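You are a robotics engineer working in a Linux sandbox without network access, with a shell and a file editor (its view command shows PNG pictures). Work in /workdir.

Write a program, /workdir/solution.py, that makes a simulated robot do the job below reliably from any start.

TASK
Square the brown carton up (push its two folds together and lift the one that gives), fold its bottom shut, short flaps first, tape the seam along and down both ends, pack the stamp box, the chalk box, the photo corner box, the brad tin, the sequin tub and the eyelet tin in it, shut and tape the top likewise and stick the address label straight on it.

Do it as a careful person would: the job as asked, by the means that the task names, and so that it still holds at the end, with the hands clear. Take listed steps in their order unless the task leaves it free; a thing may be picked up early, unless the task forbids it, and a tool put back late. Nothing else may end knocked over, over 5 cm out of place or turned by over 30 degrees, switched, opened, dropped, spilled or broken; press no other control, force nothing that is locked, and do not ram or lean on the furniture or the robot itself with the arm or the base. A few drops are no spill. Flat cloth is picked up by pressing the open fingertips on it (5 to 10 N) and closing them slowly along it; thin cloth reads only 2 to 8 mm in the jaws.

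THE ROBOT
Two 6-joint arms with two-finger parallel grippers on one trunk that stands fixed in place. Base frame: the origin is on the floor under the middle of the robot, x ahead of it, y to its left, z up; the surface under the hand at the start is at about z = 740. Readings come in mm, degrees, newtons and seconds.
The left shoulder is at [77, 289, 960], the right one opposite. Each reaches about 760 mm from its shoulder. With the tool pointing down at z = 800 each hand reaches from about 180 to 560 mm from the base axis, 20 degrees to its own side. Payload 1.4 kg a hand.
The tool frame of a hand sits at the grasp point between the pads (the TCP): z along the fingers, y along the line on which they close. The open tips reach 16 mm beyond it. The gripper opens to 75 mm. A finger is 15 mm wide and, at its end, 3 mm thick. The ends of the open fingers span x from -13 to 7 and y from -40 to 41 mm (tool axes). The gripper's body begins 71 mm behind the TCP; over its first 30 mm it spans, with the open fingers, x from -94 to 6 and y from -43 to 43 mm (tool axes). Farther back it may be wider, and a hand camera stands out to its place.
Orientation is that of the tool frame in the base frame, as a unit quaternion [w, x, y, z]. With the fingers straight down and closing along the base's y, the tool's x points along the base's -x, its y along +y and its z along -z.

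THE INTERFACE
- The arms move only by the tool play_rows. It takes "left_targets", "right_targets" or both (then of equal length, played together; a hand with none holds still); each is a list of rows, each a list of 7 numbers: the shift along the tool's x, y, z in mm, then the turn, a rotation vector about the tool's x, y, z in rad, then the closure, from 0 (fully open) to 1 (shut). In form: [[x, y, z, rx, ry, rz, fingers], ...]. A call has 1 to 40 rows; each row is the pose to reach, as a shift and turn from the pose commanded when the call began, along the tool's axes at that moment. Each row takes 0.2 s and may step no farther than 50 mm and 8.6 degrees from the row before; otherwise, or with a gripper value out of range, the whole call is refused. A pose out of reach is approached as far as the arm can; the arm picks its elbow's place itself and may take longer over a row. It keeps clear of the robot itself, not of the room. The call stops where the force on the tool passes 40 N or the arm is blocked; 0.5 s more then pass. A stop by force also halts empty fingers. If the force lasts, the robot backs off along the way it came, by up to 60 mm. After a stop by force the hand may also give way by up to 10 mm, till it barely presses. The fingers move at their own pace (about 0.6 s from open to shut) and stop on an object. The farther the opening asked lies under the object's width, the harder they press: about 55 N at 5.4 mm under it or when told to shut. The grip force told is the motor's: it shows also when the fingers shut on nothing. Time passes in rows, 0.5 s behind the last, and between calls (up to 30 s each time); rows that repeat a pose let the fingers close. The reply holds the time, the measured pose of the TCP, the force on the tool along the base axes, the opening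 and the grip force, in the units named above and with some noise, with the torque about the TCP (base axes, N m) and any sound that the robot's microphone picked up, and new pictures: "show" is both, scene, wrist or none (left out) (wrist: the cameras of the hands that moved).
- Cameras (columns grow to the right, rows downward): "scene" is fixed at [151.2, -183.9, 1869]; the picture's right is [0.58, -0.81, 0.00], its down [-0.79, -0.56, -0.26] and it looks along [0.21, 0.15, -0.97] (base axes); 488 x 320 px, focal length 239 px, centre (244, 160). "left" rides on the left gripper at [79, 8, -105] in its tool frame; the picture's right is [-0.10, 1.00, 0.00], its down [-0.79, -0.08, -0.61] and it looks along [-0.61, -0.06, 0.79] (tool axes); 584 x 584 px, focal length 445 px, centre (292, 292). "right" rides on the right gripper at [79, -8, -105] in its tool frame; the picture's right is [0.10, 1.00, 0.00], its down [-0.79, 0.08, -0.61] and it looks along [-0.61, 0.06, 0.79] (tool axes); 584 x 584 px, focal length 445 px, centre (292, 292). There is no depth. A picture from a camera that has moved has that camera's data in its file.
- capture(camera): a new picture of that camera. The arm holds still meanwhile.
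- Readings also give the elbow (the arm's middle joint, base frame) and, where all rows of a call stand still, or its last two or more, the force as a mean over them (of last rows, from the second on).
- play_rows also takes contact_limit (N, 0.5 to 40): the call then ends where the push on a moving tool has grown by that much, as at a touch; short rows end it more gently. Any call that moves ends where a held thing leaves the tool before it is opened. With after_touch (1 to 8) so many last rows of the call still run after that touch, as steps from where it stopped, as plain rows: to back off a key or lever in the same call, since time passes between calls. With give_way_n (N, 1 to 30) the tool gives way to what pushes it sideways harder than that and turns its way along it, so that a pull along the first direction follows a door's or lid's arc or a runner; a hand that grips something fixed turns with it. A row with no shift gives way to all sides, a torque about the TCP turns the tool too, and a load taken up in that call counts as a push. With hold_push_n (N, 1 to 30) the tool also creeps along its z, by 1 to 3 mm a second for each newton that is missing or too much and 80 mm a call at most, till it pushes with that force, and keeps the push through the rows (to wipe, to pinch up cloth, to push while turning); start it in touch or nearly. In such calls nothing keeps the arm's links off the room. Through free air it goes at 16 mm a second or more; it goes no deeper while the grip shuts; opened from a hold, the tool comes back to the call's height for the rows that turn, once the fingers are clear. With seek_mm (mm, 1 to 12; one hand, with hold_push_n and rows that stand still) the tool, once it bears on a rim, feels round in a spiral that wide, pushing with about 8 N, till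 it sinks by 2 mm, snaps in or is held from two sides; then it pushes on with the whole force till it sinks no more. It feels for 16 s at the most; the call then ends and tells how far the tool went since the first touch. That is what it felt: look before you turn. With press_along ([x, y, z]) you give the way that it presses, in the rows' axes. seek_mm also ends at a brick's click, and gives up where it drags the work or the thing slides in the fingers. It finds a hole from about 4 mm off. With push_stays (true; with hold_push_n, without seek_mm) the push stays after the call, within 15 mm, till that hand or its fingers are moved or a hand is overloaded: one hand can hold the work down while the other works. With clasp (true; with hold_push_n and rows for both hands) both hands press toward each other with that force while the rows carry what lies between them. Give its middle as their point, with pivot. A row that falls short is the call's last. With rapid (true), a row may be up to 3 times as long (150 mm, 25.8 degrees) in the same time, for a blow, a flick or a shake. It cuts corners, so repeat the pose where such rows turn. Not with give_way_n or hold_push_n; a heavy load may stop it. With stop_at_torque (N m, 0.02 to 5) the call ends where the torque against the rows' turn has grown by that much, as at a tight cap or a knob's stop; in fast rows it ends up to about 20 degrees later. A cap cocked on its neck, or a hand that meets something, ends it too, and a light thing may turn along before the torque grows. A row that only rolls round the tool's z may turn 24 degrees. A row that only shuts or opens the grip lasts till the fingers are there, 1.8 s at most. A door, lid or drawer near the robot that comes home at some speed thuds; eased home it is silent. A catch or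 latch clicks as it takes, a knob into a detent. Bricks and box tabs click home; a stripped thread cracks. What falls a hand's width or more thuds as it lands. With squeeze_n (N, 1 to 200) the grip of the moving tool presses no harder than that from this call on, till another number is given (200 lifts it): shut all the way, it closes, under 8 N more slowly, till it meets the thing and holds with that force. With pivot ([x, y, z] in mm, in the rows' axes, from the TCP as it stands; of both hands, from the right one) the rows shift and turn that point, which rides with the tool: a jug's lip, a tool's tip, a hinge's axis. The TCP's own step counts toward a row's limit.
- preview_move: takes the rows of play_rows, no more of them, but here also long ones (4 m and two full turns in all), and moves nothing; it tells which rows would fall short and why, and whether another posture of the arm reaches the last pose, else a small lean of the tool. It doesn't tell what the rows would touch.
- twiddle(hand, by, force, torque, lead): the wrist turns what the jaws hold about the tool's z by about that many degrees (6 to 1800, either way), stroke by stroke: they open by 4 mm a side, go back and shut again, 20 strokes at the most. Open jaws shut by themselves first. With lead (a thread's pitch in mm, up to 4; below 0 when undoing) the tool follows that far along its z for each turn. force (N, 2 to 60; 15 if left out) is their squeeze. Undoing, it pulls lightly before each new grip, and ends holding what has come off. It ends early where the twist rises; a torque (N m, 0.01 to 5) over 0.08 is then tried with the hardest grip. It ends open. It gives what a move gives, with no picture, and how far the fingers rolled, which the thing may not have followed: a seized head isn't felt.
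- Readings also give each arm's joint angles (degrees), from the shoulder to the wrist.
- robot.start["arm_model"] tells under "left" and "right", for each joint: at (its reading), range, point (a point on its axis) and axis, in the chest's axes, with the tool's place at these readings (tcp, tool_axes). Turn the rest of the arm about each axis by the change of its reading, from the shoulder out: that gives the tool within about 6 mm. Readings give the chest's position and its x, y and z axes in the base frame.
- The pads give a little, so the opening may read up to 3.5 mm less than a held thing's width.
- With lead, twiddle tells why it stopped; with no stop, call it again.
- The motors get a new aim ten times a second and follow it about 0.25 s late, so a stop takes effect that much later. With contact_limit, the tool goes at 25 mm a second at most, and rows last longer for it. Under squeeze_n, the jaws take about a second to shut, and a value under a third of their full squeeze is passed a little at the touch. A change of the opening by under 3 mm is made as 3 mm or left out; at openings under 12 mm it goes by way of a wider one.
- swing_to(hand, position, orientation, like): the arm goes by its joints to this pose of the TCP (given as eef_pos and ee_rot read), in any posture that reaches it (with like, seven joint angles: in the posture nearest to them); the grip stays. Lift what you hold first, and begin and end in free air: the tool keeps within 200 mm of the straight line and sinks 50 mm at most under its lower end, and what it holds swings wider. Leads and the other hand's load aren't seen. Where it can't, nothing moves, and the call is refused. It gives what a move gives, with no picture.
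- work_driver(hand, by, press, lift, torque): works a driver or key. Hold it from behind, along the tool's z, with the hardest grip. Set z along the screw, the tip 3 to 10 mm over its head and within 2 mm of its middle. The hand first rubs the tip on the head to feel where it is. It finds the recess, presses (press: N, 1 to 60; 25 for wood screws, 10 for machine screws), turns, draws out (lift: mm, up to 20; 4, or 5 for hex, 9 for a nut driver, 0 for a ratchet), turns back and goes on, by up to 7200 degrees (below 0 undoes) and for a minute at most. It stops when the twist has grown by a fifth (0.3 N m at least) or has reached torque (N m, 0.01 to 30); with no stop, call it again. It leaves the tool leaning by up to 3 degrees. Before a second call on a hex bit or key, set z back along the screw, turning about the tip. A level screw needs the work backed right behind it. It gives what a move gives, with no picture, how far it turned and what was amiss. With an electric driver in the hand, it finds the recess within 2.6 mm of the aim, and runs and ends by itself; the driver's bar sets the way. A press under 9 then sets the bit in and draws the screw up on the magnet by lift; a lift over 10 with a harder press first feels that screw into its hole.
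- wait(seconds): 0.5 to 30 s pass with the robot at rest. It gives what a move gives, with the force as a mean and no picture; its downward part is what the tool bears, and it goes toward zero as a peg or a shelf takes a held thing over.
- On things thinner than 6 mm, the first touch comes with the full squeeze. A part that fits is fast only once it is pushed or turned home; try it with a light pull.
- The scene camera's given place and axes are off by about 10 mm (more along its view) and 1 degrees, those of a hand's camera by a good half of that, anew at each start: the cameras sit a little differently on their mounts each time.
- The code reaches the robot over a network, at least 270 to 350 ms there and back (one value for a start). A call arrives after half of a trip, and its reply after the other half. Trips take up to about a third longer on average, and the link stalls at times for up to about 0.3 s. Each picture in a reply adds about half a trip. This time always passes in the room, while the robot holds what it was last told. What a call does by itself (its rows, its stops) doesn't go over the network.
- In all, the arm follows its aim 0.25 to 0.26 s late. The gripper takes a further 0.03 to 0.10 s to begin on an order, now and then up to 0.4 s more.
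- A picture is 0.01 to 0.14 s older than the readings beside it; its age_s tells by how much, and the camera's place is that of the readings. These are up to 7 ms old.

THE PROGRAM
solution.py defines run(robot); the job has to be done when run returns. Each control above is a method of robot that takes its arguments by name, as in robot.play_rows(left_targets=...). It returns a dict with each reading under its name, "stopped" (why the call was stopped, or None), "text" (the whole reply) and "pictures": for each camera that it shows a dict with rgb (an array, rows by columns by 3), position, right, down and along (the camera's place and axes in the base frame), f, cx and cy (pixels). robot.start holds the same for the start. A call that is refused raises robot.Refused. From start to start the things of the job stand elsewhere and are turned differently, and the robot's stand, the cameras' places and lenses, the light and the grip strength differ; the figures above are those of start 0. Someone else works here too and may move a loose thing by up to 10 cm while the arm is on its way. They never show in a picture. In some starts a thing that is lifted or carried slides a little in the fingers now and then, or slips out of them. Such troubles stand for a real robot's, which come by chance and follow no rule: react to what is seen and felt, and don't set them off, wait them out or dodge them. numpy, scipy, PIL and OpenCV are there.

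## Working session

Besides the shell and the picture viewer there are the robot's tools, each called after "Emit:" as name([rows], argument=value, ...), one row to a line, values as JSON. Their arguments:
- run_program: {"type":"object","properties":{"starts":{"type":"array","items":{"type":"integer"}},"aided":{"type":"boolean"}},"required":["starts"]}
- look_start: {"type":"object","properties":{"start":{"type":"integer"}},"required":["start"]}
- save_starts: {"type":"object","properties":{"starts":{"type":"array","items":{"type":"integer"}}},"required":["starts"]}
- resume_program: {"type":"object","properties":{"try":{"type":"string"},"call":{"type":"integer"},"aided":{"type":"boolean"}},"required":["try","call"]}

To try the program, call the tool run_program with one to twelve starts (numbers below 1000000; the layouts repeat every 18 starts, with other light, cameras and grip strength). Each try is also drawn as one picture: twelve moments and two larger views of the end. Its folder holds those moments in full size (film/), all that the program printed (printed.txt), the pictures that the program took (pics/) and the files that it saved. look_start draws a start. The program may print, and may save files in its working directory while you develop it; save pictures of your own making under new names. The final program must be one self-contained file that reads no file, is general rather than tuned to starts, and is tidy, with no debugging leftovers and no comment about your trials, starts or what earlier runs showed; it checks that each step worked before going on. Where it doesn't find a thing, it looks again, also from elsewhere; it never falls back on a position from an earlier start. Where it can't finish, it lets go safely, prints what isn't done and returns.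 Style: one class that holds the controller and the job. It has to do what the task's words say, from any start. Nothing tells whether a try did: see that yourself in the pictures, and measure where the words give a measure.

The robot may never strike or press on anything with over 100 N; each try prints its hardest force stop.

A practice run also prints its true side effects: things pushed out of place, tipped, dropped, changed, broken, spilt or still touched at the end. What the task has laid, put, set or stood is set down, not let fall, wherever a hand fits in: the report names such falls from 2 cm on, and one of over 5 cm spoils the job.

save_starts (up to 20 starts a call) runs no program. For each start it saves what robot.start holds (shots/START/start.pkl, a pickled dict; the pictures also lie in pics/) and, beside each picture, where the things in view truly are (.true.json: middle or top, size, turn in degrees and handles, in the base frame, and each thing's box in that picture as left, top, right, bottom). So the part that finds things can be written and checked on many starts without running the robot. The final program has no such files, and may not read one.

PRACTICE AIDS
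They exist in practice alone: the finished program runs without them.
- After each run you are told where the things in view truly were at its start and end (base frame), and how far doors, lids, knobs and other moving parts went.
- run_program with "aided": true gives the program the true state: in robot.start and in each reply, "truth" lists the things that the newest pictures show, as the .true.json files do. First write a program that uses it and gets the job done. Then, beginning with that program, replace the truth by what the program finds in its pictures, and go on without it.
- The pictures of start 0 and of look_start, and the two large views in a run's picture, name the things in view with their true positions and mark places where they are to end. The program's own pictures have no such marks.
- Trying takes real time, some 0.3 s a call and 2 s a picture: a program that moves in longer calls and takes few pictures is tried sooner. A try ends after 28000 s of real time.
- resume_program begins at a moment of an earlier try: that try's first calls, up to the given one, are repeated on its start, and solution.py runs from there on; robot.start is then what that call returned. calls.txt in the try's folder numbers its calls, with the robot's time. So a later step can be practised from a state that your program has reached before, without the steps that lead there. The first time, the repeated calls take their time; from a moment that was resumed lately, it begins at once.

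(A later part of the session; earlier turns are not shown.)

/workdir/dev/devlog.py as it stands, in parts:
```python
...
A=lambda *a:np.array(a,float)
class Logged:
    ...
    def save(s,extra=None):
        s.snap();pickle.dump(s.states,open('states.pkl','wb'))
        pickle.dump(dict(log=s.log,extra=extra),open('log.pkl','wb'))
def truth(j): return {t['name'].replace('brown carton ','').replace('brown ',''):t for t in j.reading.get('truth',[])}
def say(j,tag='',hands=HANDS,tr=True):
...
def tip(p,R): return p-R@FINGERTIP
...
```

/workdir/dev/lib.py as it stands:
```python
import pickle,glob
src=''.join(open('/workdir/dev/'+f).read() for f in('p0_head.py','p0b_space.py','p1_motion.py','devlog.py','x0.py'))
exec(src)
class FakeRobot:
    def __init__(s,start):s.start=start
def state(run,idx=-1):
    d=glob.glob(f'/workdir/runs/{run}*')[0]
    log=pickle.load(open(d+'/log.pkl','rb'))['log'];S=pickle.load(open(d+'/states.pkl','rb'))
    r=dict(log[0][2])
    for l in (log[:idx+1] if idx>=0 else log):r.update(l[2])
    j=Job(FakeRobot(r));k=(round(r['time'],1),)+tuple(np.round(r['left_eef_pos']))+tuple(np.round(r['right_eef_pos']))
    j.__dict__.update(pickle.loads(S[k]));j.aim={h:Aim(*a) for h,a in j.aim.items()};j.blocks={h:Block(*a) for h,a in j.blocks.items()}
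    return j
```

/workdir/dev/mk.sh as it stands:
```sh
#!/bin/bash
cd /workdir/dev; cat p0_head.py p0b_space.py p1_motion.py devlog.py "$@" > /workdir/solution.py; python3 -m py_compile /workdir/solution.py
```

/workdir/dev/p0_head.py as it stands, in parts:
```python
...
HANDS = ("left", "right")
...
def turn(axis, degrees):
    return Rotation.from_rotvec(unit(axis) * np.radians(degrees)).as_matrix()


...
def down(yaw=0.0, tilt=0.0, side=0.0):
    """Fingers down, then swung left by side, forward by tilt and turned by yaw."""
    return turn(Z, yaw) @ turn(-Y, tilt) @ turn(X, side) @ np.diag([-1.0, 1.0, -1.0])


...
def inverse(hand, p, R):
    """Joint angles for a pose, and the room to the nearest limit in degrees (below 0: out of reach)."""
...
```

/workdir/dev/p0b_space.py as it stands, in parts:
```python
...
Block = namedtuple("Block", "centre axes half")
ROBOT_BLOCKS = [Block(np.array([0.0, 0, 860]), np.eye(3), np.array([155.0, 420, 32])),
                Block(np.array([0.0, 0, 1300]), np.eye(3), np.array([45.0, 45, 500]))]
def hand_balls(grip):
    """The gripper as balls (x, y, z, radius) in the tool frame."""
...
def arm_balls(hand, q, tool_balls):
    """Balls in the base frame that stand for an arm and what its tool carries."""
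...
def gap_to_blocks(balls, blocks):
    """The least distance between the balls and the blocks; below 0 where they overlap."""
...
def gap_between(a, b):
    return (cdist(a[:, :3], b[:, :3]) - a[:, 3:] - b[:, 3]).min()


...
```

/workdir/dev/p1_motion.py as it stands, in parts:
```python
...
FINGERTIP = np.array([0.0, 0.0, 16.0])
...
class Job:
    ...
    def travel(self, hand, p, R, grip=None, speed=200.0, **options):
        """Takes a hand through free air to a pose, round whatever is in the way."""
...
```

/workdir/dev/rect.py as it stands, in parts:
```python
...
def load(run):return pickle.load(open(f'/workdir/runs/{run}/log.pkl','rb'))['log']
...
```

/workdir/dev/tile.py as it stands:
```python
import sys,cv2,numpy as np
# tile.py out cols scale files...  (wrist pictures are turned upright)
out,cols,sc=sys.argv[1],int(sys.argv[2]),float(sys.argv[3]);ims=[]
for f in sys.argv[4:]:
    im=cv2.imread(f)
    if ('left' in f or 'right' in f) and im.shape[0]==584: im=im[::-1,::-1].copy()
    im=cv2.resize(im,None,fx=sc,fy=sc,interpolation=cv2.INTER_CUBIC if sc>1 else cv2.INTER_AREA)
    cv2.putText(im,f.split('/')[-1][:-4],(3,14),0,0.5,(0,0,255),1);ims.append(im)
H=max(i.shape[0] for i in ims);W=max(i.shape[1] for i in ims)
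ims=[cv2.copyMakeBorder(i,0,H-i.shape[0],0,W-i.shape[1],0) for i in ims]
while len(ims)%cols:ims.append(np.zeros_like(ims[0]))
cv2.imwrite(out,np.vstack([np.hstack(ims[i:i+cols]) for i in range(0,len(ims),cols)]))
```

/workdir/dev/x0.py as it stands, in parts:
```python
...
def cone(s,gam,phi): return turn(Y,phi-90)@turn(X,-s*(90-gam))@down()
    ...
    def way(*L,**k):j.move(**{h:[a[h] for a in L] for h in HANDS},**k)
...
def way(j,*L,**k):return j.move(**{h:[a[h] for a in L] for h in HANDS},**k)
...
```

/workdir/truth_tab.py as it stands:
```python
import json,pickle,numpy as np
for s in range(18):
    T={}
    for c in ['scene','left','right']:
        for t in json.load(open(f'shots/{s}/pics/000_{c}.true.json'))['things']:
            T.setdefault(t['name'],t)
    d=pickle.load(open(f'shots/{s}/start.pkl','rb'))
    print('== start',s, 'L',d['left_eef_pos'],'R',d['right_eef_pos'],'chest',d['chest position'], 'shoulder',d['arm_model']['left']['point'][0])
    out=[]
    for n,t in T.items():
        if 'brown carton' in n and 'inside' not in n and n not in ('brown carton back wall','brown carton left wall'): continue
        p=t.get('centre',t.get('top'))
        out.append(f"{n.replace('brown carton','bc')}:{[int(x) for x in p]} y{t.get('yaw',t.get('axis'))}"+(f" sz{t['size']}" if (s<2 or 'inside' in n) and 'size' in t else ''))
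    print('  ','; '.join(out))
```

View /workdir/v/a.png

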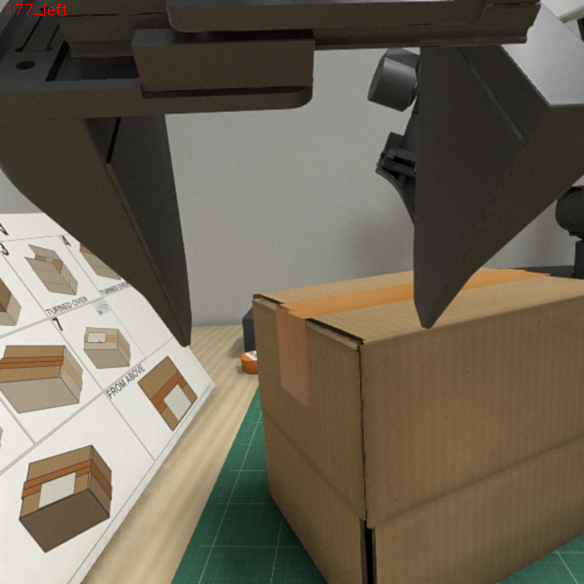

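```bash
cd /workdir/dev; cat > /tmp/t.py <<'EOF'
exec(open('/workdir/dev/lib.py').read())
j=state('076');j.blocks.pop('box')
def rooms(c,yaw,phi,half=86):
    o=[];Rz=turn(Z,yaw);B=[]
    for h,s in(('left',1),('right',-1)):
        R=Rz@cone(s,54,phi);p=tip(c+Rz@A(0,s*half,0),R);q,r=inverse(h,p,R);bl=arm_balls(h,q,hand_balls(1));B.append(bl)
        o+=[round(r),round(gap_to_blocks(bl,ROBOT_BLOCKS+[j.blocks['table']]))]
    return o+[round(gap_between(*B))]
for c,yaw in((A(410,100,863),30),(A(370,100,863),30),(A(400,30,855),0),(A(360,30,855),0),(A(400,30,804),0),(A(360,30,804),0),(A(400,60,804),25)):
    print(c,yaw,[(phi,rooms(c,yaw,phi)) for phi in(15,26,40,95,108,120)])
EOF
python3 /tmp/t.py
```

```text
[410. 100. 863.] 30 [(15, [-1, 27, 32, 52, 165]), (26, [3, 40, 49, 76, 165]), (40, [11, 38, 50, 109, 165]), (95, [49, 117, -25, 57, 169]), (108, [48, 121, -46, 52, 181]), (120, [38, 113, -63, 46, 177])]
[370. 100. 863.] 30 [(15, [-8, 14, 26, 52, 165]), (26, [-4, 0, 45, 76, 165]), (40, [4, -2, 52, 109, 165]), (95, [39, 88, -7, 58, 166]), (108, [48, 114, -28, 53, 173]), (120, [42, 113, -45, 47, 183])]
[400.  30. 855.] 0 [(15, [3, 41, 7, 44, 165]), (26, [16, 68, 21, 68, 165]), (40, [26, 88, 31, 88, 165]), (95, [39, 113, 44, 113, 165]), (108, [22, 106, 26, 104, 165]), (120, [5, 89, 8, 86, 165])]
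[360.  30. 855.] 0 [(15, [-5, 25, 1, 27, 165]), (26, [7, 51, 14, 51, 165]), (40, [17, 48, 23, 48, 165]), (95, [45, 113, 50, 113, 165]), (108, [29, 113, 34, 113, 165]), (120, [14, 103, 19, 101, 165])]
[400.  30. 804.] 0 [(15, [-16, -7, -9, -7, 165]), (26, [10, 17, 13, 17, 165]), (40, [23, 50, 29, 50, 165]), (95, [49, 62, 53, 62, 165]), (108, [30, 62, 35, 62, 165]), (120, [12, 54, 16, 54, 165])]
[360.  30. 804.] 0 [(15, [-30, -23, -18, -15, 165]), (26, [1, 17, 7, 17, 165]), (40, [14, 50, 20, 50, 165]), (95, [52, 62, 53, 62, 165]), (108, [38, 62, 43, 62, 165]), (120, [22, 54, 27, 54, 165])]
[400.  60. 804.] 25 [(15, [-28, -25, 12, -7, 165]), (26, [-1, 10, 35, 17, 165]), (40, [9, 37, 51, 50, 165]), (95, [46, 62, 2, 62, 165]), (108, [49, 62, -20, 43, 169]), (120, [43, 54, -39, 38, 178])]
```

```bash
cd /workdir/dev; cat >> x0.py <<'EOF'
def flip2(j,c0,yaw0,c1,yaw1,size0,size1,off,half,sense=1,F=7):
    "size0/size1: half height before/after; off = contact offset (x,z) from the middle"
    def aim(h,phi0,a,c,yaw,out,F):
        s=1 if h=='left' else -1;Rz=turn(Z,yaw);R=Rz@cone(s,54,phi0+sense*a*82/90)
        p=c+Rz@(turn(Y,sense*a)@A(off[0],0,off[1])+A(0,s*(half+out),0))
        return (tip(p,R),R,1,-s*F*Rz[:,1])
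    P=[]
    for a in(0,15,30,45,60,75,90):
        r=np.radians(a);t=min(1,a/60);c=c0+(c1-c0)*t;c[2]=741+size0*np.cos(r)+size1*np.sin(r)+(25 if a<80 else 12)
        P.append((a,c,yaw0+(yaw1-yaw0)*t))
    ends=[(0,c0,yaw0,25),(0,c0,yaw0,0),(90,c1,yaw1,20)]+[p+(0,) for p in P]
    def room(h,phi):
        o=[]
        for e in ends:
            a=aim(h,phi,*e,0);q,r=inverse(h,*a[:2]);o+=[2*r,gap_to_blocks(arm_balls(h,q,hand_balls(1)),ROBOT_BLOCKS+[j.blocks['table']])]
        return min(o)
    phi={h:max(range(10,126,3),key=lambda p:room(h,p)) for h in HANDS};print(phi,[round(room(h,phi[h])) for h in HANDS])
    aims=lambda *a:{h:aim(h,phi[h],*a) for h in HANDS}
    for h in HANDS:j.contact[h]=FINGERTIP
    j.blocks['box']=Block(c0,turn(Z,yaw0),A(size1,half-2,size0))
    for h,a in aims(0,c0,yaw0,25,0).items():j.travel(h,*a[:3])
    way(j,aims(0,c0,yaw0,6,0),speed=100)
    way(j,aims(0,c0,yaw0,-1,F),speed=40,show='scene');say(j,'clasped')
    L=[aims(*p,-1,F) for p in P]
    way(j,*L[:4],speed=100,show='scene');say(j,'half');way(j,*L[4:],speed=100,show='scene');say(j,'turned')
    way(j,aims(90,c1+6*Z,yaw1,-1,F),speed=40,show='scene');say(j,'down')
    way(j,aims(90,c1+6*Z,yaw1,0,F/3),aims(90,c1+6*Z,yaw1,6,0),speed=20)
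    way(j,aims(90,c1+5*Z,yaw1,20,0),speed=100,show='scene');say(j,'free')
    j.blocks['box']=Block(c1,turn(Z,yaw1),A(size0,half-2,size1))
EOF
cat > e29.py <<'EOF'
def experiment(j):
    c,b=A(397,91,833.5),31
    flip2(j,c,b,A(400,20,855),0,92.5,114,(0,30),86)
    T=truth(j);t=T['carton'];print(t)
    flip2(j,A(400,20,855),0,A(400,20,833.5),0,114,92.5,(30,0),86)
    j.travel('left',A(300,330,1000),down(0,20),0,show='scene');say(j)
EOF
./mk.sh x0.py e29.py
```

```text
(no output)
```

Emit:
resume_program(try="076_start10", call=133, aided=true)

```text
start 10: the program ran to its end; ended at 494 s after 19 calls; force stops 0; side effects: none; picture: runs/077_start10/film.png
truly, at the start (base frame, mm): brown carton middle [425.0, 120.0, 743.0], turned -90.0 degrees; stamp box middle [292.0, -210.0, 756.0], turned -115.0 degrees; brown carton inside top [380.0, 120.0, 825.0], turned -90.0 degrees; chalk box middle [455.0, -221.0, 752.0], turned 52.0 degrees; photo corner box middle [447.0, -447.0, 757.0], turned -46.0 degrees; brad tin middle [598.0, -246.0, 752.0], turned -57.0 degrees; sequin tub middle [318.0, -399.0, 759.0], turned -71.0 degrees; eyelet tin middle [584.0, 459.0, 755.0], turned -74.0 degrees; address label middle [545.0, -358.0, 815.0], turned -90.0 degrees; brown carton left bottom flap middle [338.0, 150.0, 750.0], turned to 0.0 degrees (shut 90.0, open 0.0); brown carton front bottom flap middle [334.0, 120.0, 743.0], turned to 0.0 degrees (shut 90.0, open 0.0); brown carton left wall middle [425.0, 150.0, 750.0], turned to 2.0 degrees (shut 90.0, open 0.0); brown carton back bottom flap middle [334.0, -40.0, 753.0], turned to 0.0 degrees (shut 90.0, open 0.0); brown carton back wall middle [425.0, -40.0, 753.0], turned to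 178.0 degrees (shut 90.0, open 0.0); brown carton left top flap middle [512.0, 150.0, 750.0], turned to 0.0 degrees (shut 90.0, open 0.0); brown carton front top flap middle [516.0, 120.0, 743.0], turned to 0.0 degrees (shut 90.0, open 0.0)
truly, at the end (base frame, mm): brown carton middle [398.0, 100.0, 794.0], turned -1.0 degrees; stamp box middle [292.0, -210.0, 756.0], turned -115.0 degrees; chalk box middle [455.0, -221.0, 752.0], turned 52.0 degrees; brad tin middle [598.0, -246.0, 752.0], turned -57.0 degrees; sequin tub middle [318.0, -399.0, 759.0], turned -71.0 degrees; eyelet tin middle [592.0, 478.0, 755.0], turned -83.0 degrees; brown carton back wall middle [401.0, -63.0, 794.0], turned to 91.8 degrees (shut 90.0, open 0.0); brown carton back top flap middle [401.0, -63.0, 885.0], turned to 0.5 degrees (shut 90.0, open 0.0); brown carton back bottom flap middle [402.0, -23.0, 743.0], turned to 89.9 degrees (shut 90.0, open 0.0); brown carton left bottom flap middle [328.0, 20.0, 747.0], turned to 89.9 degrees (shut 90.0, open 0.0); brown carton left wall middle [288.0, 19.0, 794.0], turned to 88.2 degrees (shut 90.0, open 0.0); brown carton right top flap middle [511.0, 18.0, 881.0], turned to 0.0 degrees (shut 90.0, open 0.0); brown carton front bottom flap middle [397.0, 60.0, 743.0], turned to 90.2 degrees (shut 90.0, open 0.0); brown carton left top flap middle [288.0, 20.0, 881.0], turned to 1.2 degrees (shut 90.0, open 0.0); brown carton front top flap middle [398.0, 100.0, 885.0], turned to 0.4 degrees (shut 90.0, open 0.0); label feeder middle [571.0, -358.0, 777.0], turned -90.0 degrees
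truly, parts that move: brown carton left bottom flap turns from 90 (shut) to 0 (open) degrees: 0 at the start, 0 to 90 on the way, 89.9 at the end; brown carton front bottom flap turns from 90 (shut) to 0 (open) degrees: 0 at the start, 0 to 90.2 on the way, 90.2 at the end; brown carton left wall turns from 90 (shut) to 0 (open) degrees: 2 at the start, 2 to 88.2 on the way, 88.2 at the end; brown carton back bottom flap turns from 90 (shut) to 0 (open) degrees: 0 at the start, 0 to 90.1 on the way, 89.9 at the end; brown carton back wall turns from 90 (shut) to 0 (open) degrees: 178 at the start, 91.8 to 178 on the way, 91.8 at the end; brown carton left top flap turns from 90 (shut) to 0 (open) degrees: 0 at the start, 0 to 1.2 on the way, 1.2 at the end; brown carton front top flap turns from 90 (shut) to 0 (open) degrees: 0 at the start, 0 to 0.6 on the way, 0.4 at the end; brown carton right wall turns from 90 (shut) to 0 (open) degrees: 88.2 at the start, 88.2 to 88.2 on the way, 88.2 at the end
B:90 rB:90 rW:88 carton[415.0, 123.0, 935.0] y-171.0 t89
[6 turned] t=461 | l p[437. 111. 876.] e[ 1.5 -3.5 -2.2] er1.1 F[-15.   6.  -2.] w0 | r p[430. -70. 880.] e[-1.8  3.9  0.1] er0.8 F[-11.  -7.  -1.] w0
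      bB:90 bT:1 bW:92 fB:90 fT:0 lB:90 lT:1 lW:88 rB:90 rT:0 rW:88 carton[442.0, 102.0, 864.0] y-162.0 t91
[7 down] t=462 | l p[437. 111. 872.] e[ 1.3 -3.8 -0.2] er0.8 F[2. 6. 2.] w0 | r p[429. -71. 877.] e[-3.1  3.8  2.8] er0.9 F[ 0. -5.  3.] w0
      bB:90 bT:1 bW:92 fB:90 fT:0 lB:90 lT:1 lW:88 rB:90 rT:0 rW:88 carton[442.0, 102.0, 860.0] y-163.0 t91
[9 free] t=466 | l p[437. 136. 868.] e[ 1.5  0.5 -3.7] er0.6 F[ 4. -1.  0.] w0 | r p[432. -96. 871.] e[ 0.7 -0.6 -1.7] er0.7 F[6. 1. 0.] w0
      bB:90 bT:1 bW:92 fB:90 fT:0 lB:90 lT:1 lW:88 rB:90 rT:0 rW:88 carton[442.0, 102.0, 855.0] y-90.0 t92
{'name': 'brown carton', 'centre': [442.0, 102.0, 855.0], 'size': [220.0, 101.0, 4.0], 'yaw': -90.0, 'tilt': 92, 'foot_top_z': [745.0, 965.0]}
{'left': 28, 'right': 28} [46, 51]
[13 clasped] t=478 | l p[416. 111. 861.] e[-2.2 -3.  -0.1] er1.0 F[-6. 10.  3.] w0 | r p[417. -71. 864.] e[-1.8  3.1  2.6] er1.2 F[ -6. -10.   3.] w0
      bB:90 bT:1 bW:92 fB:90 fT:0 lB:90 lW:88 rB:90 rT:0 rW:88 carton[443.0, 103.0, 855.0] y-89.0 t92
[14 half] t=482 | l p[412. 110. 901.] e[-4.2 -4.6 -2. ] er1.0 F[-10.   6.  -2.] w0 | r p[417. -71. 903.] e[ 0.3  3.6 -0.4] er0.6 F[-9. -8. -2.] w0
      bB:90 bT:0 bW:92 fB:90 fT:0 lB:90 lT:1 lW:88 rB:90 rT:0 rW:88 carton[429.0, 102.0, 877.0] y0.0 t91
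[15 turned] t=485 | l p[401. 109. 829.] e[-3.3 -5.   1.2] er0.4 F[-12.   5.   1.] w0 | r p[406. -71. 827.] e[ 1.7  2.9 -0.8] er1.0 F[-10.  -7.   0.] w0
      bB:90 bT:0 bW:92 fB:90 fT:0 lB:90 lT:1 lW:88 rB:90 rT:0 rW:88 carton[399.0, 101.0, 798.0] y0.0 t90
[16 down] t=487 | l p[401. 109. 824.] e[-3.9 -5.3  2.4] er1.1 F[-9.  5.  2.] w0 | r p[404. -72. 822.] e[-0.   2.5  0.1] er0.7 F[-7. -6.  3.] w0
      bB:90 bT:0 bW:92 fB:90 fT:0 lB:90 lT:1 lW:88 rB:90 rT:0 rW:88 carton[398.0, 100.0, 794.0] y-1.0 t90
[18 free] t=490 | l p[403. 135. 820.] e[-1.4 -0.6 -0.3] er0.6 F[ 1. -1.  2.] w0 | r p[402. -95. 819.] e[-2.1  0.2 -1.6] er0.9 F[ 4.  2. -1.] w0
      bB:90 bT:0 bW:92 fB:90 fT:0 lB:90 lT:1 lW:88 rB:90 rT:0 rW:88 carton[398.0, 100.0, 794.0] y-1.0 t90
[19 ] t=494 | l p[ 296.  328. 1002.] e[-3.7 -1.8  2.3] er0.6 F[ 5. -1.  3.] w75 | r p[402. -96. 819.] e[-2.6 -0.1 -1.6] er1.0 F[ 5.  1. -1.] w0
      bB:90 bT:0 bW:92 fB:90 fT:0 lB:90 lT:1 lW:88 rB:90 rT:0 rW:88 carton[398.0, 100.0, 794.0] y-1.0 t90
```

```bash
cd /workdir/dev; ls ../runs | head -30 | tr '\n' ' '; for f in ba1.py ba2.py ba3.py rect.py; do echo "#### $f"; cat $f; done; grep -l "capture\|show='wrist'\|show='both'" e?.py; python3 ../truth_tab.py | head -24
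```

```text
002_start1 003_start1 004_start1 005_start10 005_start28 005_start46 006_start10 007_start10 008_start10 009_start10 010_start10 011_start10 012_start10 013_start10 014_start10 015_start10 016_start10 017_start10 018_start10 019_start10 020_start10 021_start10 022_start10 023_start10 024_start10 025_start10 026_start10 027_start10 028_start10 029_start10 #### ba1.py
import sys,time
exec(open('/workdir/dev/an3.py').read().split("if __name__")[0])
from scipy.sparse import lil_matrix, coo_matrix
from scipy.sparse.linalg import spsolve
import scipy.sparse as sp
s=int(sys.argv[1])
D=pickle.load(open(f'../runs/005_start{s}/log.pkl','rb'));V=[]
for h,q0,q1,i in D['extra']:
    r=D['log'][i][2]
    if r.get('pictures'):
        c=r['pictures'][h];qq=r[h+'_ee_rot'];R=Rotation.from_quat([*qq[1:],qq[0]]).as_matrix()
        V.append(dict(h=h,c=c,q=qof(h,r),dirn=np.sign(q1-q0),p=np.array(r[h+'_eef_pos']),R=R,qc=q1,truth=r['truth']))
sift=cv2.SIFT_create(3000,contrastThreshold=0.015)
for H in HANDS:
    st=np.array([v['c']['rgb'].mean(2) for v in V if v['h']==H]);m=(np.percentile(st,90,axis=0)<95)
    m=~ndimage.binary_dilation(ndimage.binary_opening(m,iterations=2),iterations=6)
    for v in V:
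        if v['h']==H:
            g=cv2.cvtColor(v['c']['rgb'],cv2.COLOR_RGB2GRAY);k,d=sift.detectAndCompute(g,m.astype(np.uint8)*255)
            v['uv']=np.array([x.pt for x in k]);d=np.sqrt(d/d.sum(1,keepdims=True));v['d']=d;v['mask']=m
            c=v['c'];v['C']=np.array(c['position']);v['A']=Rotation.from_matrix(np.c_[c['right'],c['down'],c['along']]).as_matrix()
f=445.3
def rays(v,uv): 
    d=np.c_[(uv-291.5)/f,np.ones(len(uv))]@v['A'].T;return d/np.linalg.norm(d,axis=1)[:,None]
M=[]
for a in range(len(V)):
  for b in range(a):
    S=V[a]['d']@V[b]['d'].T;j=S.argmax(1);best=S.max(1);S2=S.copy();S2[np.arange(len(j)),j]=-1;sec=S2.max(1)
    ok=(np.sqrt(2-2*best+1e-6)<0.75*np.sqrt(2-2*sec))&(S.argmax(0)[j]==np.arange(len(j)))
    i=np.where(ok)[0];j=j[i]
    if len(i)<8:continue
    ra,rb=rays(V[a],V[a]['uv'][i]),rays(V[b],V[b]['uv'][j]);bl=V[b]['C']-V[a]['C']
    n=np.cross(ra,rb);nn=np.linalg.norm(n,axis=1);ta=np.einsum('ij,ij->i',np.cross(bl,rb),n)/nn**2;tb=np.einsum('ij,ij->i',np.cross(bl,ra),n)/nn**2
    P=V[a]['C']+ra*ta[:,None];gap=np.abs(n@bl)/nn
    ok=(nn>0.1)&(ta>80)&(tb>80)&(ta<900)&(gap<0.08*ta+10)&(P[:,2]>690)&(P[:,2]<1050)
    if ok.sum()<8:continue
    i,j,P=i[ok],j[ok],P[ok]
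    E,inl=cv2.findEssentialMat(V[a]['uv'][i],V[b]['uv'][j],np.array([[f,0,291.5],[0,f,291.5],[0,0,1]]),cv2.RANSAC,0.999,1.0)
    if inl is None or inl.sum()<8:continue
    inl=inl.ravel()>0
    k=np.random.permutation(np.where(inl)[0])[:40]
    M+=[(a,b,*V[a]['uv'][x],*V[b]['uv'][y]) for x,y in zip(i[k],j[k])]
M=np.array(M);print(len(M),np.bincount(M[:,:2].astype(int).ravel()))
for v in V:del v['d'],v['uv']
pickle.dump((V,M),open(f'ba{s}.pkl','wb'))
#### ba2.py
import sys,time
exec(open('/workdir/dev/an3.py').read().split("if __name__")[0])
from scipy.spatial import ConvexHull
s=int(sys.argv[1]);V,M=pickle.load(open(f'ba{s}.pkl','rb'));f=445.3;N=len(V)
def box(x0,x1,y0,y1,z0,z1):return [(x,y,z) for x in(x0,x1) for y in(y0,y1) for z in(z0,z1)]
CP=np.array(box(294,556,-146,66,751,755)+box(294,556,14,226,741,745)+box(374.5,475.5,-150,70,751,755)+box(374.5,475.5,10,230,741,745)+box(298,552,-146,-145,747,751)+box(374.5,475.5,-150,-149,747,751)+box(298,552,225,226,745,749)+box(374.5,475.5,229,230,745,749),float)
for v in V:
    im=cv2.GaussianBlur(v['c']['rgb'],(0,0),0.8).astype(float);g=(im[...,1]-im[...,0])/(im.sum(2)/3+10)
    m=ndimage.binary_fill_holes(ndimage.binary_opening(ndimage.binary_closing(g>0.12,iterations=2),iterations=1))
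    e=m&~ndimage.binary_erosion(m)&v['mask'];e[:4]=e[-4:]=0;e[:,:4]=e[:,-4:]=0
    yy,xx=np.nonzero(e);G=ndimage.gaussian_filter(m*1.,2);n=-np.c_[ndimage.sobel(G,1)[yy,xx],ndimage.sobel(G,0)[yy,xx]];n/=np.linalg.norm(n,axis=1)[:,None]+1e-9
    uv=np.c_[xx,yy]+0.5*n;o=np.clip(np.round(uv+5*n).astype(int),0,583);col=im[o[:,1],o[:,0]]
    br=col[:,2]/col[:,0];wood=(br>0.62)&(col[:,0]>130)&(br<0.85);card=(br<0.6)&(col[:,0]>70)&(col[:,1]/col[:,0]>0.68)
    pick=lambda u:u[np.random.permutation(len(u))[:60]]
    v['em'],v['ec']=pick(uv[wood]),pick(uv[card])
ia,ib=M[:,0].astype(int),M[:,1].astype(int)
def poses(x):
    return np.array([v['C'] for v in V])+x[:,:3],Rotation.from_rotvec(np.radians(x[:,3:])).as_matrix()@np.array([v['A'] for v in V])
def dirs(uv,h,g):
    u=(uv-291.5)/(f*(1+g[5+h]/100))[...,None];return np.c_[u*(1+g[7]/100*(u**2).sum(1))[:,None],np.ones(len(uv))]
hid=np.array([v['h']=='right' for v in V]).astype(int)
def resid(C,A,g):
    ra=np.einsum('nij,nj->ni',A[ia],dirs(M[:,2:4],hid[ia],g));rb=np.einsum('nij,nj->ni',A[ib],dirs(M[:,4:6],hid[ib],g));b=C[ib]-C[ia]
    la,lb=np.cross(b,ra),np.cross(b,rb);out=[f*(la*rb).sum(1)/np.sqrt((la**2).sum(1)+(lb**2).sum(1))]
    for k,v in enumerate(V):
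        d=dirs(v['em'],np.full(len(v['em']),hid[k]),g)@A[k].T;t=(740.7-C[k,2])/d[:,2];P=C[k]+d*t[:,None]
        l=(P-[g[0],g[1],0])@turn(Z,g[2]);out.append(np.maximum(np.abs(l[:,0])-g[3]/2,np.abs(l[:,1])-g[4]/2)*f/np.abs(t)*0.7)
        d=dirs(v['ec'],np.full(len(v['ec']),hid[k]),g)@A[k].T;u=d[:,:2]/-d[:,2:];w=CP-C[k];eq=ConvexHull(w[:,:2]/-w[:,2:]).equations
        out.append((u@eq[:,:2].T+eq[:,2]).max(1)*f*d[:,2]**2/np.linalg.norm(d,axis=1)*0.8)
    return np.concatenate(out)
own=[np.stack([ia,ib],1)]+[np.full((len(v['em'])+len(v['ec']),2),k) for k,v in enumerate(V)];own=np.vstack(own)
def solve():
    x=np.zeros((N,6));g=np.array([425,40,0,310,440,0,0,0.]);pri=np.r_[np.tile([1/10]*3+[1/3]*3,N),0,0,0,0,0,.3,.3,.3]+1e-4
    for it,sc in enumerate([20,20,10,10,5,5,3,2,1.5,1,1,1]):
        r=resid(*poses(x),g);J=np.zeros((len(r),N*6+8),np.float32)
        for k in range(N):
            for j in range(6):
                y=x.copy();y[k,j]+=0.01;J[:,k*6+j]=(resid(*poses(y),g)-r)/0.01 if it%3==0 else Jold[:,k*6+j]
        for j in range(8):
            y=g.copy();y[j]+=0.01;J[:,N*6+j]=(resid(*poses(x),y)-r)/0.01
        Jold=J;w=1/(1+(r/sc)**2);Jd=J.astype(float)
        Hs=Jd.T@(Jd*w[:,None])+np.diag(pri**2);cur=np.r_[x.ravel(),0,0,0,0,0,g[5:]]
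        d=np.linalg.solve(Hs,-Jd.T@(w*r)-pri**2*cur);x+=d[:-8].reshape(N,6);g+=d[-8:]
    print(np.median(np.abs(r[:len(M)])),np.median(np.abs(r[len(M):])),g)
    return x,g,Hs
x,g,Hs=solve();C,A=poses(x);sd=np.sqrt(np.diag(np.linalg.inv(Hs)))[:-8].reshape(N,6)
for k,v in enumerate(V):v['Ct'],v['At'],v['sd'],v['H']=C[k],A[k],sd[k],Hs[k*6:k*6+6,k*6:k*6+6];del v['c'],v['mask']
pickle.dump(V,open(f'true{s}.pkl','wb'))
if s==10:
  for k,v in enumerate(V):
    if k%2==0:print(v['h'][0],v['A'].T@x[k,:3],v['R'].T@x[k,3:],sd[k,[0,3]])
#### ba3.py
import sys,time
exec(open('/workdir/dev/an3.py').read().split("if __name__")[0])
def grav(h,q):
    p,R,P,A=forward(h,q)
    ms=[(1,(P[1]+P[2])/2,1.2),(2,(P[2]+P[3])/2,1.0),(3,(P[3]+P[4])/2,0.45),(5,P[4]+R@[0,0,60],1.0)]
    return np.array([sum(m*9.81e-3*np.dot(A[j],np.cross(c-P[j],-Z)) for k,c,m in ms if k>=j) for j in range(6)])
for s in [10,46]:
  V=pickle.load(open(f'true{s}.pkl','rb'))
  for H in HANDS:
    W=[v for v in V if v['h']==H and v['sd'][3:].max()<0.4]
    for v in W:
        v['q']=inverse(H,v['p'],v['R'])[0];v['tau']=grav(H,v['q']);v['mp']=v['R'].T@(v['C']-v['p']);v['mR']=v['R'].T@v['A']
    mp=np.mean([v['mp'] for v in W],0);mR=Rotation.from_matrix([v['mR'] for v in W]).mean().as_matrix()
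    print(s,H,len(W),'mount spread',np.std([v['mp'] for v in W],0),np.std([np.degrees(rotvec(v['mR']@mR.T)) for v in W],0))
    def res(x,use):
        o,b,c,m=x[:6],x[6:12]*use[0],x[12:18]*use[1],x[18:24];out=[]
        for v in W:
            p,R,_,_=forward(H,v['q']+np.radians(o+b*v['dirn']+c*v['tau']))
            C=p+R@(mp+m[:3]);A=R@Rotation.from_rotvec(np.radians(m[3:])).as_matrix()@mR
            out.append(np.r_[(v['Ct']-C),R.T@np.degrees(rotvec(v['At']@A.T))*6])
        return np.r_[np.ravel(out),x[:18]*0.5,x[18:21]/8,x[21:]/0.7]
    for use in [(0,0),(1,0),(0,1),(1,1)]:
        r=least_squares(res,np.zeros(24),args=(use,));e=r.fun[:6*len(W)].reshape(-1,6)
        print(' ',use,'rms',e.std(0)/[1,1,1,6,6,6],'\n      o',r.x[:6],'m',r.x[18:],*(['\n      b',r.x[6:12]] if use[0] else []),*(['c',r.x[12:18]] if use[1] else []))
#### rect.py
import pickle,sys
exec(open('/workdir/dev/p0_head.py').read())
np.set_printoptions(precision=1,suppress=True,linewidth=170)
A=lambda *a:np.array(a,float)
OFF={'left':np.radians([0.4,0.66,-0.85,0.89,-0.43,-0.42]),'right':np.radians([0.47,-0.54,1.,-0.93,-1.44,1.53])}
def load(run):return pickle.load(open(f'/workdir/runs/{run}/log.pkl','rb'))['log']
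def cam(r,h):
    p=r['pictures'][h];C=np.array(p['position']);M=np.column_stack([p['right'],p['down'],p['along']])
    if h!='scene':
        w,x,y,z=r[h+'_ee_rot'];R=Rotation.from_quat([x,y,z,w]).as_matrix();t=np.array(r[h+'_eef_pos'])
        q=inverse(h,t,R)[0];t2,R2=forward(h,q+OFF[h])[:2]
        C=t2+R2@R.T@(C-t);M=R2@R.T@M
    return C,M,p['f'],p['cx'],p['cy'],p['rgb']
def rect(c,o,u,v,ur,vr,s):
    C,M,f,cx,cy,im=c
    U,V=np.meshgrid(np.arange(*ur,1/s),np.arange(vr[1],vr[0],-1/s))
    P=(o+U[...,None]*u+V[...,None]*v-C)@M
    out=cv2.remap(im[...,::-1].copy(),(cx+f*P[...,0]/P[...,2]-.5).astype('f4'),(cy+f*P[...,1]/P[...,2]-.5).astype('f4'),cv2.INTER_CUBIC)
    for a in range(int(np.ceil(ur[0]/20))*20,int(ur[1]),20):
        x=int((a-ur[0])*s);out[::6,x]=(255,255,0);cv2.putText(out,str(a),(x+2,12),0,.4,(0,0,255))
    for a in range(int(np.ceil(vr[0]/20))*20,int(vr[1]),20):
        y=min(int((vr[1]-a)*s),len(out)-1);out[y,::6]=(255,255,0);cv2.putText(out,str(a),(2,y-2),0,.4,(0,0,255))
    return out
e1.py
e2.py
e3.py
e4.py
e7.py
e8.pyTraceback (most recent call last):
  File "/workdir/dev/../truth_tab.py", line 5, in <module>
    for t in json.load(open(f'shots/{s}/pics/000_{c}.true.json'))['things']:
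                       ~~~~^^^^^^^^^^^^^^^^^^^^^^^^^^^^^^^^^^^^^
FileNotFoundError: [Errno 2] No such file or directory: 'shots/0/pics/000_scene.true.json'
```

```bash
cd /workdir; python3 truth_tab.py | cut -c1-220; cd dev; python3 tile.py /workdir/v/a.png 4 0.6 ../shots/4/pics/000_left.png ../shots/4/pics/000_right.png ../shots/5/pics/000_left.png ../shots/5/pics/000_right.png ../shots/14/pics/000_left.png ../shots/14/pics/000_right.png ../shots/17/pics/000_left.png ../shots/17/pics/000_right.png; cat e3.py
```

```text
== start 0 L [315.3, 107.9, 982.9] R [305.4, -134.4, 954.1] chest [-0.1, -0.0, 960.0] shoulder [60.0, 300.0, -40.9]
   stamp box:[253, -226, 755] y-111.0 sz[78.0, 46.0, 30.0]; bc inside:[291, 99, 825] y-78.0 sz[208.0, 148.0]; chalk box:[398, -221, 751] y-35.0 sz[72.0, 50.0, 22.0]; photo corner box:[530, -193, 758] y-120.0 sz[62.0, 40.
== start 1 L [273.4, 25.6, 956.1] R [338.8, -302.3, 953.3] chest [0.1, -0.0, 960.0] shoulder [60.0, 300.0, -40.9]
   stamp box:[219, -313, 755] y95.0 sz[78.0, 46.0, 30.0]; bc inside:[280, 70, 825] y-90.0 sz[208.0, 148.0]; chalk box:[358, -280, 751] y-110.0 sz[72.0, 50.0, 22.0]; photo corner box:[498, -302, 757] y98.0 sz[62.0, 40.0, 
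== start 2 L [274.9, 27.0, 955.8] R [306.9, -247.9, 1023.0] chest [-0.0, 0.1, 960.0] shoulder [60.0, 300.0, -40.9]
   bc inside:[269, 35, 825] y-100.0 sz[208.0, 148.0]; chalk box:[492, -150, 752] y15.0; photo corner box:[266, -284, 757] y-134.0; brad tin:[214, -496, 752] y18.0; sequin tub:[471, -332, 759] y52.0; eyelet tin:[498, 423,
== start 3 L [272.0, 37.6, 983.3] R [344.4, -257.8, 954.0] chest [0.0, 0.1, 960.0] shoulder [60.0, 300.0, -40.9]
   stamp box:[389, -346, 755] y-177.0; bc inside:[250, 106, 825] y-80.0 sz[208.0, 148.0]; chalk box:[588, -211, 751] y-75.0; photo corner box:[292, -281, 757] y-161.0; brad tin:[242, -440, 752] y110.0; sequin tub:[332, -
== start 4 L [310.5, 126.4, 996.0] R [312.3, -115.5, 954.9] chest [0.2, -0.0, 960.0] shoulder [60.0, 300.0, -40.9]
   stamp box:[368, -372, 755] y-114.0; bc inside:[386, 121, 825] y-91.0 sz[208.0, 148.0]; chalk box:[536, -197, 751] y-91.0; photo corner box:[649, 14, 758] y-108.0; brad tin:[497, -379, 752] y-57.0; sequin tub:[464, -17
== start 5 L [289.2, 413.5, 951.5] R [222.3, -502.5, 951.1] chest [0.0, -0.1, 959.9] shoulder [60.0, 300.0, -40.9]
   stamp box:[375, -326, 755] y76.0; bc inside:[342, 30, 825] y-101.0 sz[208.0, 148.0]; chalk box:[336, -433, 751] y-77.0; photo corner box:[589, 1, 758] y-76.0; brad tin:[458, -380, 752] y-150.0; sequin tub:[598, -255, 
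== start 6 L [258.5, 92.6, 994.9] R [321.5, -233.0, 980.6] chest [-0.1, 0.1, 960.0] shoulder [60.0, 300.0, -40.9]
   stamp box:[370, -229, 755] y179.0; bc inside:[366, 109, 825] y-80.0 sz[208.0, 148.0]; chalk box:[332, -416, 751] y-32.0; photo corner box:[531, -206, 758] y-72.0; brad tin:[527, -468, 752] y127.0; sequin tub:[438, -36
== start 7 L [306.4, 129.0, 1001.8] R [312.9, -112.7, 955.1] chest [-0.1, 0.1, 960.0] shoulder [60.0, 300.0, -40.9]
   stamp box:[370, -193, 755] y-103.0; bc inside:[424, 126, 825] y-74.0 sz[208.0, 148.0]; chalk box:[536, -210, 751] y43.0; photo corner box:[683, -207, 757] y166.0; brad tin:[350, -332, 752] y-103.0; sequin tub:[492, -2
== start 8 L [309.4, 117.5, 954.4] R [322.4, -232.4, 1003.8] chest [-0.1, -0.1, 959.8] shoulder [60.0, 300.0, -40.9]
   stamp box:[333, -220, 755] y-19.0; bc inside:[457, 100, 825] y-106.0 sz[208.0, 148.0]; chalk box:[406, -310, 751] y7.0; photo corner box:[498, -488, 757] y-173.0; brad tin:[406, -416, 752] y-1.0; sequin tub:[533, -311
== start 9 L [268.7, 37.7, 955.3] R [320.3, -234.9, 993.4] chest [-0.2, 0.1, 960.1] shoulder [60.0, 300.0, -40.9]
   stamp box:[277, -289, 755] y-93.0; bc inside:[310, 31, 825] y-52.0 sz[208.0, 148.0]; chalk box:[353, -326, 751] y-87.0; photo corner box:[440, -252, 758] y46.0; brad tin:[441, -333, 752] y94.0; sequin tub:[425, -429, 
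== start 10 L [312.5, 124.8, 953.7] R [299.2, -144.1, 1004.1] chest [0.2, 0.1, 960.1] shoulder [60.0, 300.0, -40.9]
   stamp box:[292, -210, 756] y-115.0; bc inside:[380, 120, 825] y-90.0 sz[208.0, 148.0]; chalk box:[455, -221, 752] y52.0; photo corner box:[447, -447, 757] y-46.0; brad tin:[598, -246, 752] y-57.0; sequin tub:[318, -39
== start 11 L [275.8, 17.7, 981.6] R [285.9, -274.6, 1023.0] chest [-0.1, 0.1, 959.8] shoulder [60.0, 300.0, -40.9]
   stamp box:[255, -267, 756] y-34.0; bc inside:[401, 47, 825] y-90.0 sz[208.0, 148.0]; chalk box:[400, -475, 751] y-94.0; photo corner box:[284, -368, 757] y-89.0; brad tin:[267, -501, 752] y26.0; sequin tub:[385, -295,
== start 12 L [314.0, 114.3, 954.4] R [307.6, -122.0, 977.1] chest [0.0, -0.0, 960.1] shoulder [60.0, 300.0, -40.9]
   stamp box:[353, -275, 755] y127.0; bc inside:[491, 105, 825] y-117.0 sz[208.0, 148.0]; chalk box:[351, -366, 751] y-7.0; photo corner box:[447, -244, 757] y-142.0; brad tin:[480, -356, 752] y-13.0; sequin tub:[553, -2
== start 13 L [352.3, 180.3, 954.3] R [250.6, -102.4, 1012.1] chest [0.2, 0.2, 960.1] shoulder [60.0, 300.0, -40.9]
   stamp box:[331, -165, 756] y-69.0; bc inside:[380, 170, 825] y-90.0 sz[208.0, 148.0]; chalk box:[490, -179, 751] y-44.0; photo corner box:[358, -383, 757] y-137.0; brad tin:[370, -288, 752] y91.0; sequin tub:[595, -20
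== start 14 L [307.3, 139.6, 954.1] R [290.1, -164.4, 1022.7] chest [0.0, 0.1, 960.0] shoulder [60.0, 300.0, -40.9]
   stamp box:[444, -289, 755] y-103.0; bc inside:[446, 130, 825] y-101.0 sz[208.0, 148.0]; chalk box:[474, -189, 752] y-35.0; photo corner box:[580, -195, 758] y-158.0; sequin tub:[525, -338, 759] y179.0; eyelet tin:[693
== start 15 L [274.1, 30.1, 956.1] R [295.1, -264.1, 953.1] chest [0.0, 0.2, 960.1] shoulder [60.0, 300.0, -40.9]
   stamp box:[415, -396, 755] y-94.0; bc inside:[429, 29, 825] y-79.0 sz[208.0, 148.0]; chalk box:[637, -282, 751] y91.0; photo corner box:[495, -282, 757] y-118.0; brad tin:[481, -530, 752] y-146.0; sequin tub:[560, -46
== start 16 L [267.9, 61.9, 954.7] R [230.9, -489.5, 951.9] chest [0.1, 0.0, 960.0] shoulder [60.0, 300.0, -40.9]
   stamp box:[303, -273, 755] y-13.0; bc inside:[398, 67, 825] y-98.0 sz[208.0, 148.0]; chalk box:[409, -263, 752] y91.0; photo corner box:[631, -279, 757] y-57.0; brad tin:[383, -420, 752] y-87.0; sequin tub:[600, -182,
== start 17 L [265.7, 52.2, 956.3] R [313.0, -245.0, 1008.9] chest [-0.1, -0.0, 960.0] shoulder [60.0, 300.0, -40.9]
   stamp box:[215, -266, 755] y18.0; bc inside:[280, 70, 825] y-90.0 sz[208.0, 148.0]; chalk box:[278, -507, 751] y-77.0; photo corner box:[487, 21, 758] y83.0; brad tin:[326, -375, 752] y-107.0; sequin tub:[413, -235, 7
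def experiment(j):
    cal10(j)
    j.move(left=[(A(400,150,950),down(0,0),0)],right=[(A(380,-130,1000),down(80,65),0)],arcs=True,show='both');say(j,tr=0)
    j.go('left',grip=1,rest=5);j.robot.capture(camera='right');say(j,tr=0)
    j.go('left',p=A(400,150,930),R=down(-90),grip=1,rest=2);j.robot.capture(camera='right');say(j,tr=0)
    j.go('left',grip=0,rest=5);j.robot.capture(camera='right');say(j,tr=0)
    j.go('left',p=A(400,150,900),R=down(70),grip=0,rest=2);j.robot.capture(camera='right');say(j,tr=0)
    j.go('left',R=down(0),grip=1,rest=2);j.robot.capture(camera='right');say(j,tr=0)
    j.go('left',p=A(425,245,790),rest=2);say(j,tr=0,hands=['left'])
    j.go('left',p=A(425,245,730),contact_limit=5);say(j,tr=0,hands=['left'])
    j.go('left',rest=3);say(j,tr=0,hands=['left'])
    j.go('left',p=A(425,245,800),rest=2);say(j,tr=0,hands=['left'])
    j.resync('left')
    for z in [765,757,752,747,742,800]:
        j.go('left',p=A(425,245,z),rest=2,speed=60);say(j,tr=0,hands=['left'])
```

View /workdir/v/a.png

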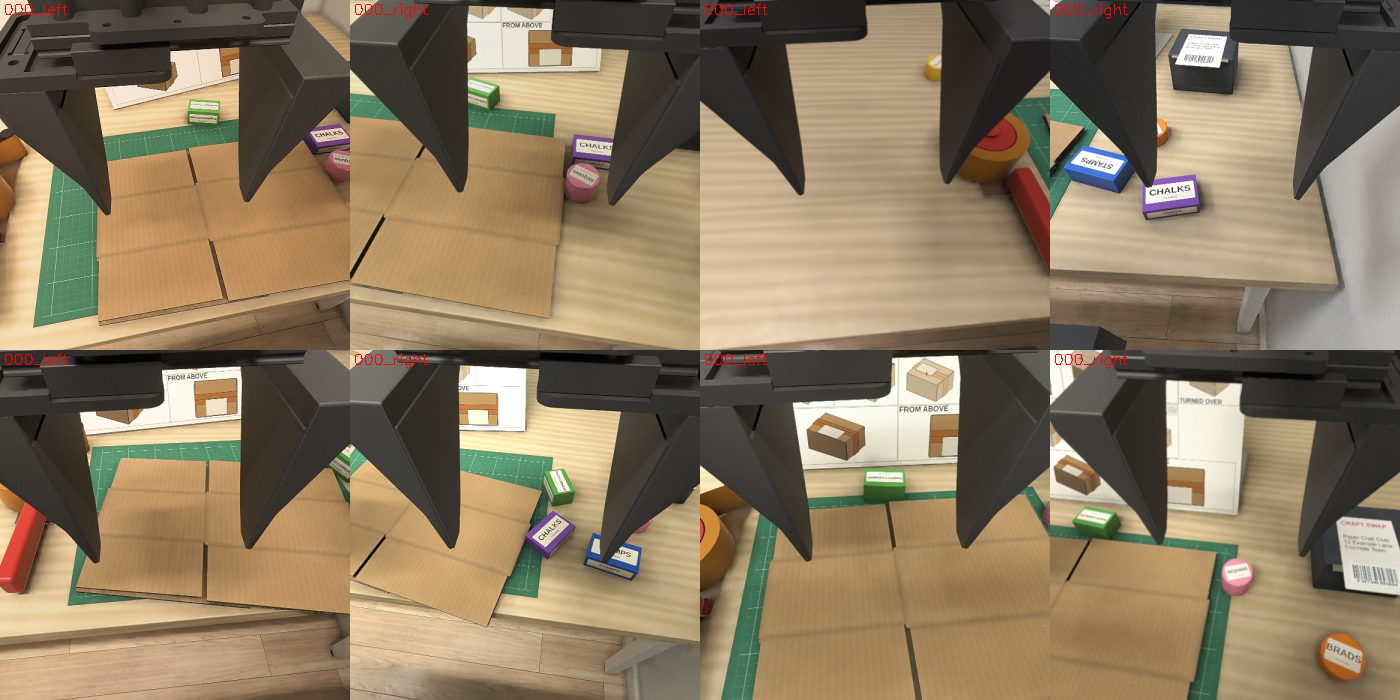

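```bash
cd /workdir/dev; python3 ba3.py 2>&1 | grep -A1 "(0, 0)\|(1, 1)" | grep -v "^--" | head -24; cat > /tmp/t.py <<'EOF'
exec(open('/workdir/dev/lib.py').read())
for h in HANDS:
    st=[]
    for s in range(18):
        S=pickle.load(open(f'/workdir/shots/{s}/start.pkl','rb'));p=S['pictures'][h];st.append(p['rgb'].mean(2)<95)
        if s<3:
            w,x,y,z=S[h+'_ee_rot'];R=Rotation.from_quat([x,y,z,w]).as_matrix()
            print(h,R.T@(A(*p['position'])-S[h+'_eef_pos']),p['f'],p['cx'],p['cy'],np.round(R.T@p['along'],3).tolist(),np.round(R.T@p['right'],3).tolist())
    m=np.mean(st,0);np.save(f'mask_{h}.npy',m);cv2.imwrite(f'/tmp/{h}.png',(m*255).astype('u1'))
print(S['pictures'][h].keys(),[ (round(pickle.load(open(f'/workdir/shots/{s}/start.pkl','rb'))['pictures'][h]['f'])) for s in range(18)])
cv2.imwrite('/workdir/v/a.png',cv2.resize(np.hstack([cv2.imread(f'/tmp/{h}.png') for h in HANDS]),None,fx=.6,fy=.6))
EOF
python3 /tmp/t.py
```

```text
  (0, 0) rms [1.23 1.07 0.92 0.31 0.23 0.2 ] 
      o [ 0.47  0.44 -0.57  0.69 -0.57 -0.42] m [ 3.11  6.95 -3.49  0.67  0.61 -0.16]
  (1, 1) rms [1.05 0.58 0.82 0.19 0.18 0.13] 
      o [ 0.43  0.29 -1.04  0.8  -0.3  -0.4 ] m [ 3.4   6.45 -2.81  0.71  0.45 -0.15] 
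  (0, 0) rms [0.93 1.08 1.07 0.27 0.18 0.21] 
      o [ 0.43 -0.59  1.07 -0.99 -1.45  1.5 ] m [-2.22 -0.77 -1.62  0.46  0.72  0.2 ]
  (1, 1) rms [0.75 1.08 1.13 0.19 0.17 0.13] 
      o [ 0.46 -0.87  0.29 -0.98 -1.48  1.53] m [-2.09 -0.83 -1.82  0.5   0.71  0.2 ] 
  (0, 0) rms [2.26 1.63 0.82 0.41 0.22 0.23] 
      o [ 0.49  0.17 -0.09  0.35 -0.63 -0.11] m [-0.44  4.23  2.85  0.32  0.62 -0.08]
  (1, 1) rms [2.09 1.09 0.82 0.3  0.19 0.18] 
      o [ 0.43 -0.12 -0.35  0.55 -0.38 -0.1 ] m [-0.06  3.86  3.63  0.32  0.41 -0.08] 
  (0, 0) rms [1.06 1.23 1.06 0.19 0.21 0.17] 
      o [ 0.51 -0.15  0.79 -1.03 -1.54  1.2 ] m [ 9.32 -0.84 -9.9  -0.11 -0.24  0.15]
  (1, 1) rms [0.92 1.16 0.99 0.15 0.22 0.12] 
      o [ 0.54 -0.21  0.72 -0.95 -1.52  1.21] m [ 9.39 -0.95 -9.96 -0.05 -0.28  0.15] 
left [  79.1    7.5 -105.9] 445.3 292.0 292.0 [-0.609, -0.06, 0.791] [-0.098, 0.995, 0.0]
left [  79.3    7.4 -105.4] 445.3 292.0 292.0 [-0.61, -0.059, 0.79] [-0.097, 0.995, -0.001]
left [  79.3    7.8 -105.4] 445.3 292.0 292.0 [-0.608, -0.059, 0.792] [-0.098, 0.995, -0.001]
right [  79.    -7.4 -103.6] 445.3 292.0 292.0 [-0.609, 0.059, 0.791] [0.097, 0.995, 0.0]
right [  79.3   -7.9 -104. ] 445.3 292.0 292.0 [-0.609, 0.06, 0.791] [0.099, 0.995, 0.0]
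right [  79.2   -7.8 -103.7] 445.3 292.0 292.0 [-0.609, 0.06, 0.791] [0.098, 0.995, 0.0]
dict_keys(['position', 'right', 'down', 'along', 'f', 'cx', 'cy', 'age_s', 'rgb']) [445, 445, 445, 445, 445, 445, 445, 445, 445, 445, 445, 445, 445, 445, 445, 445, 445, 445]
```

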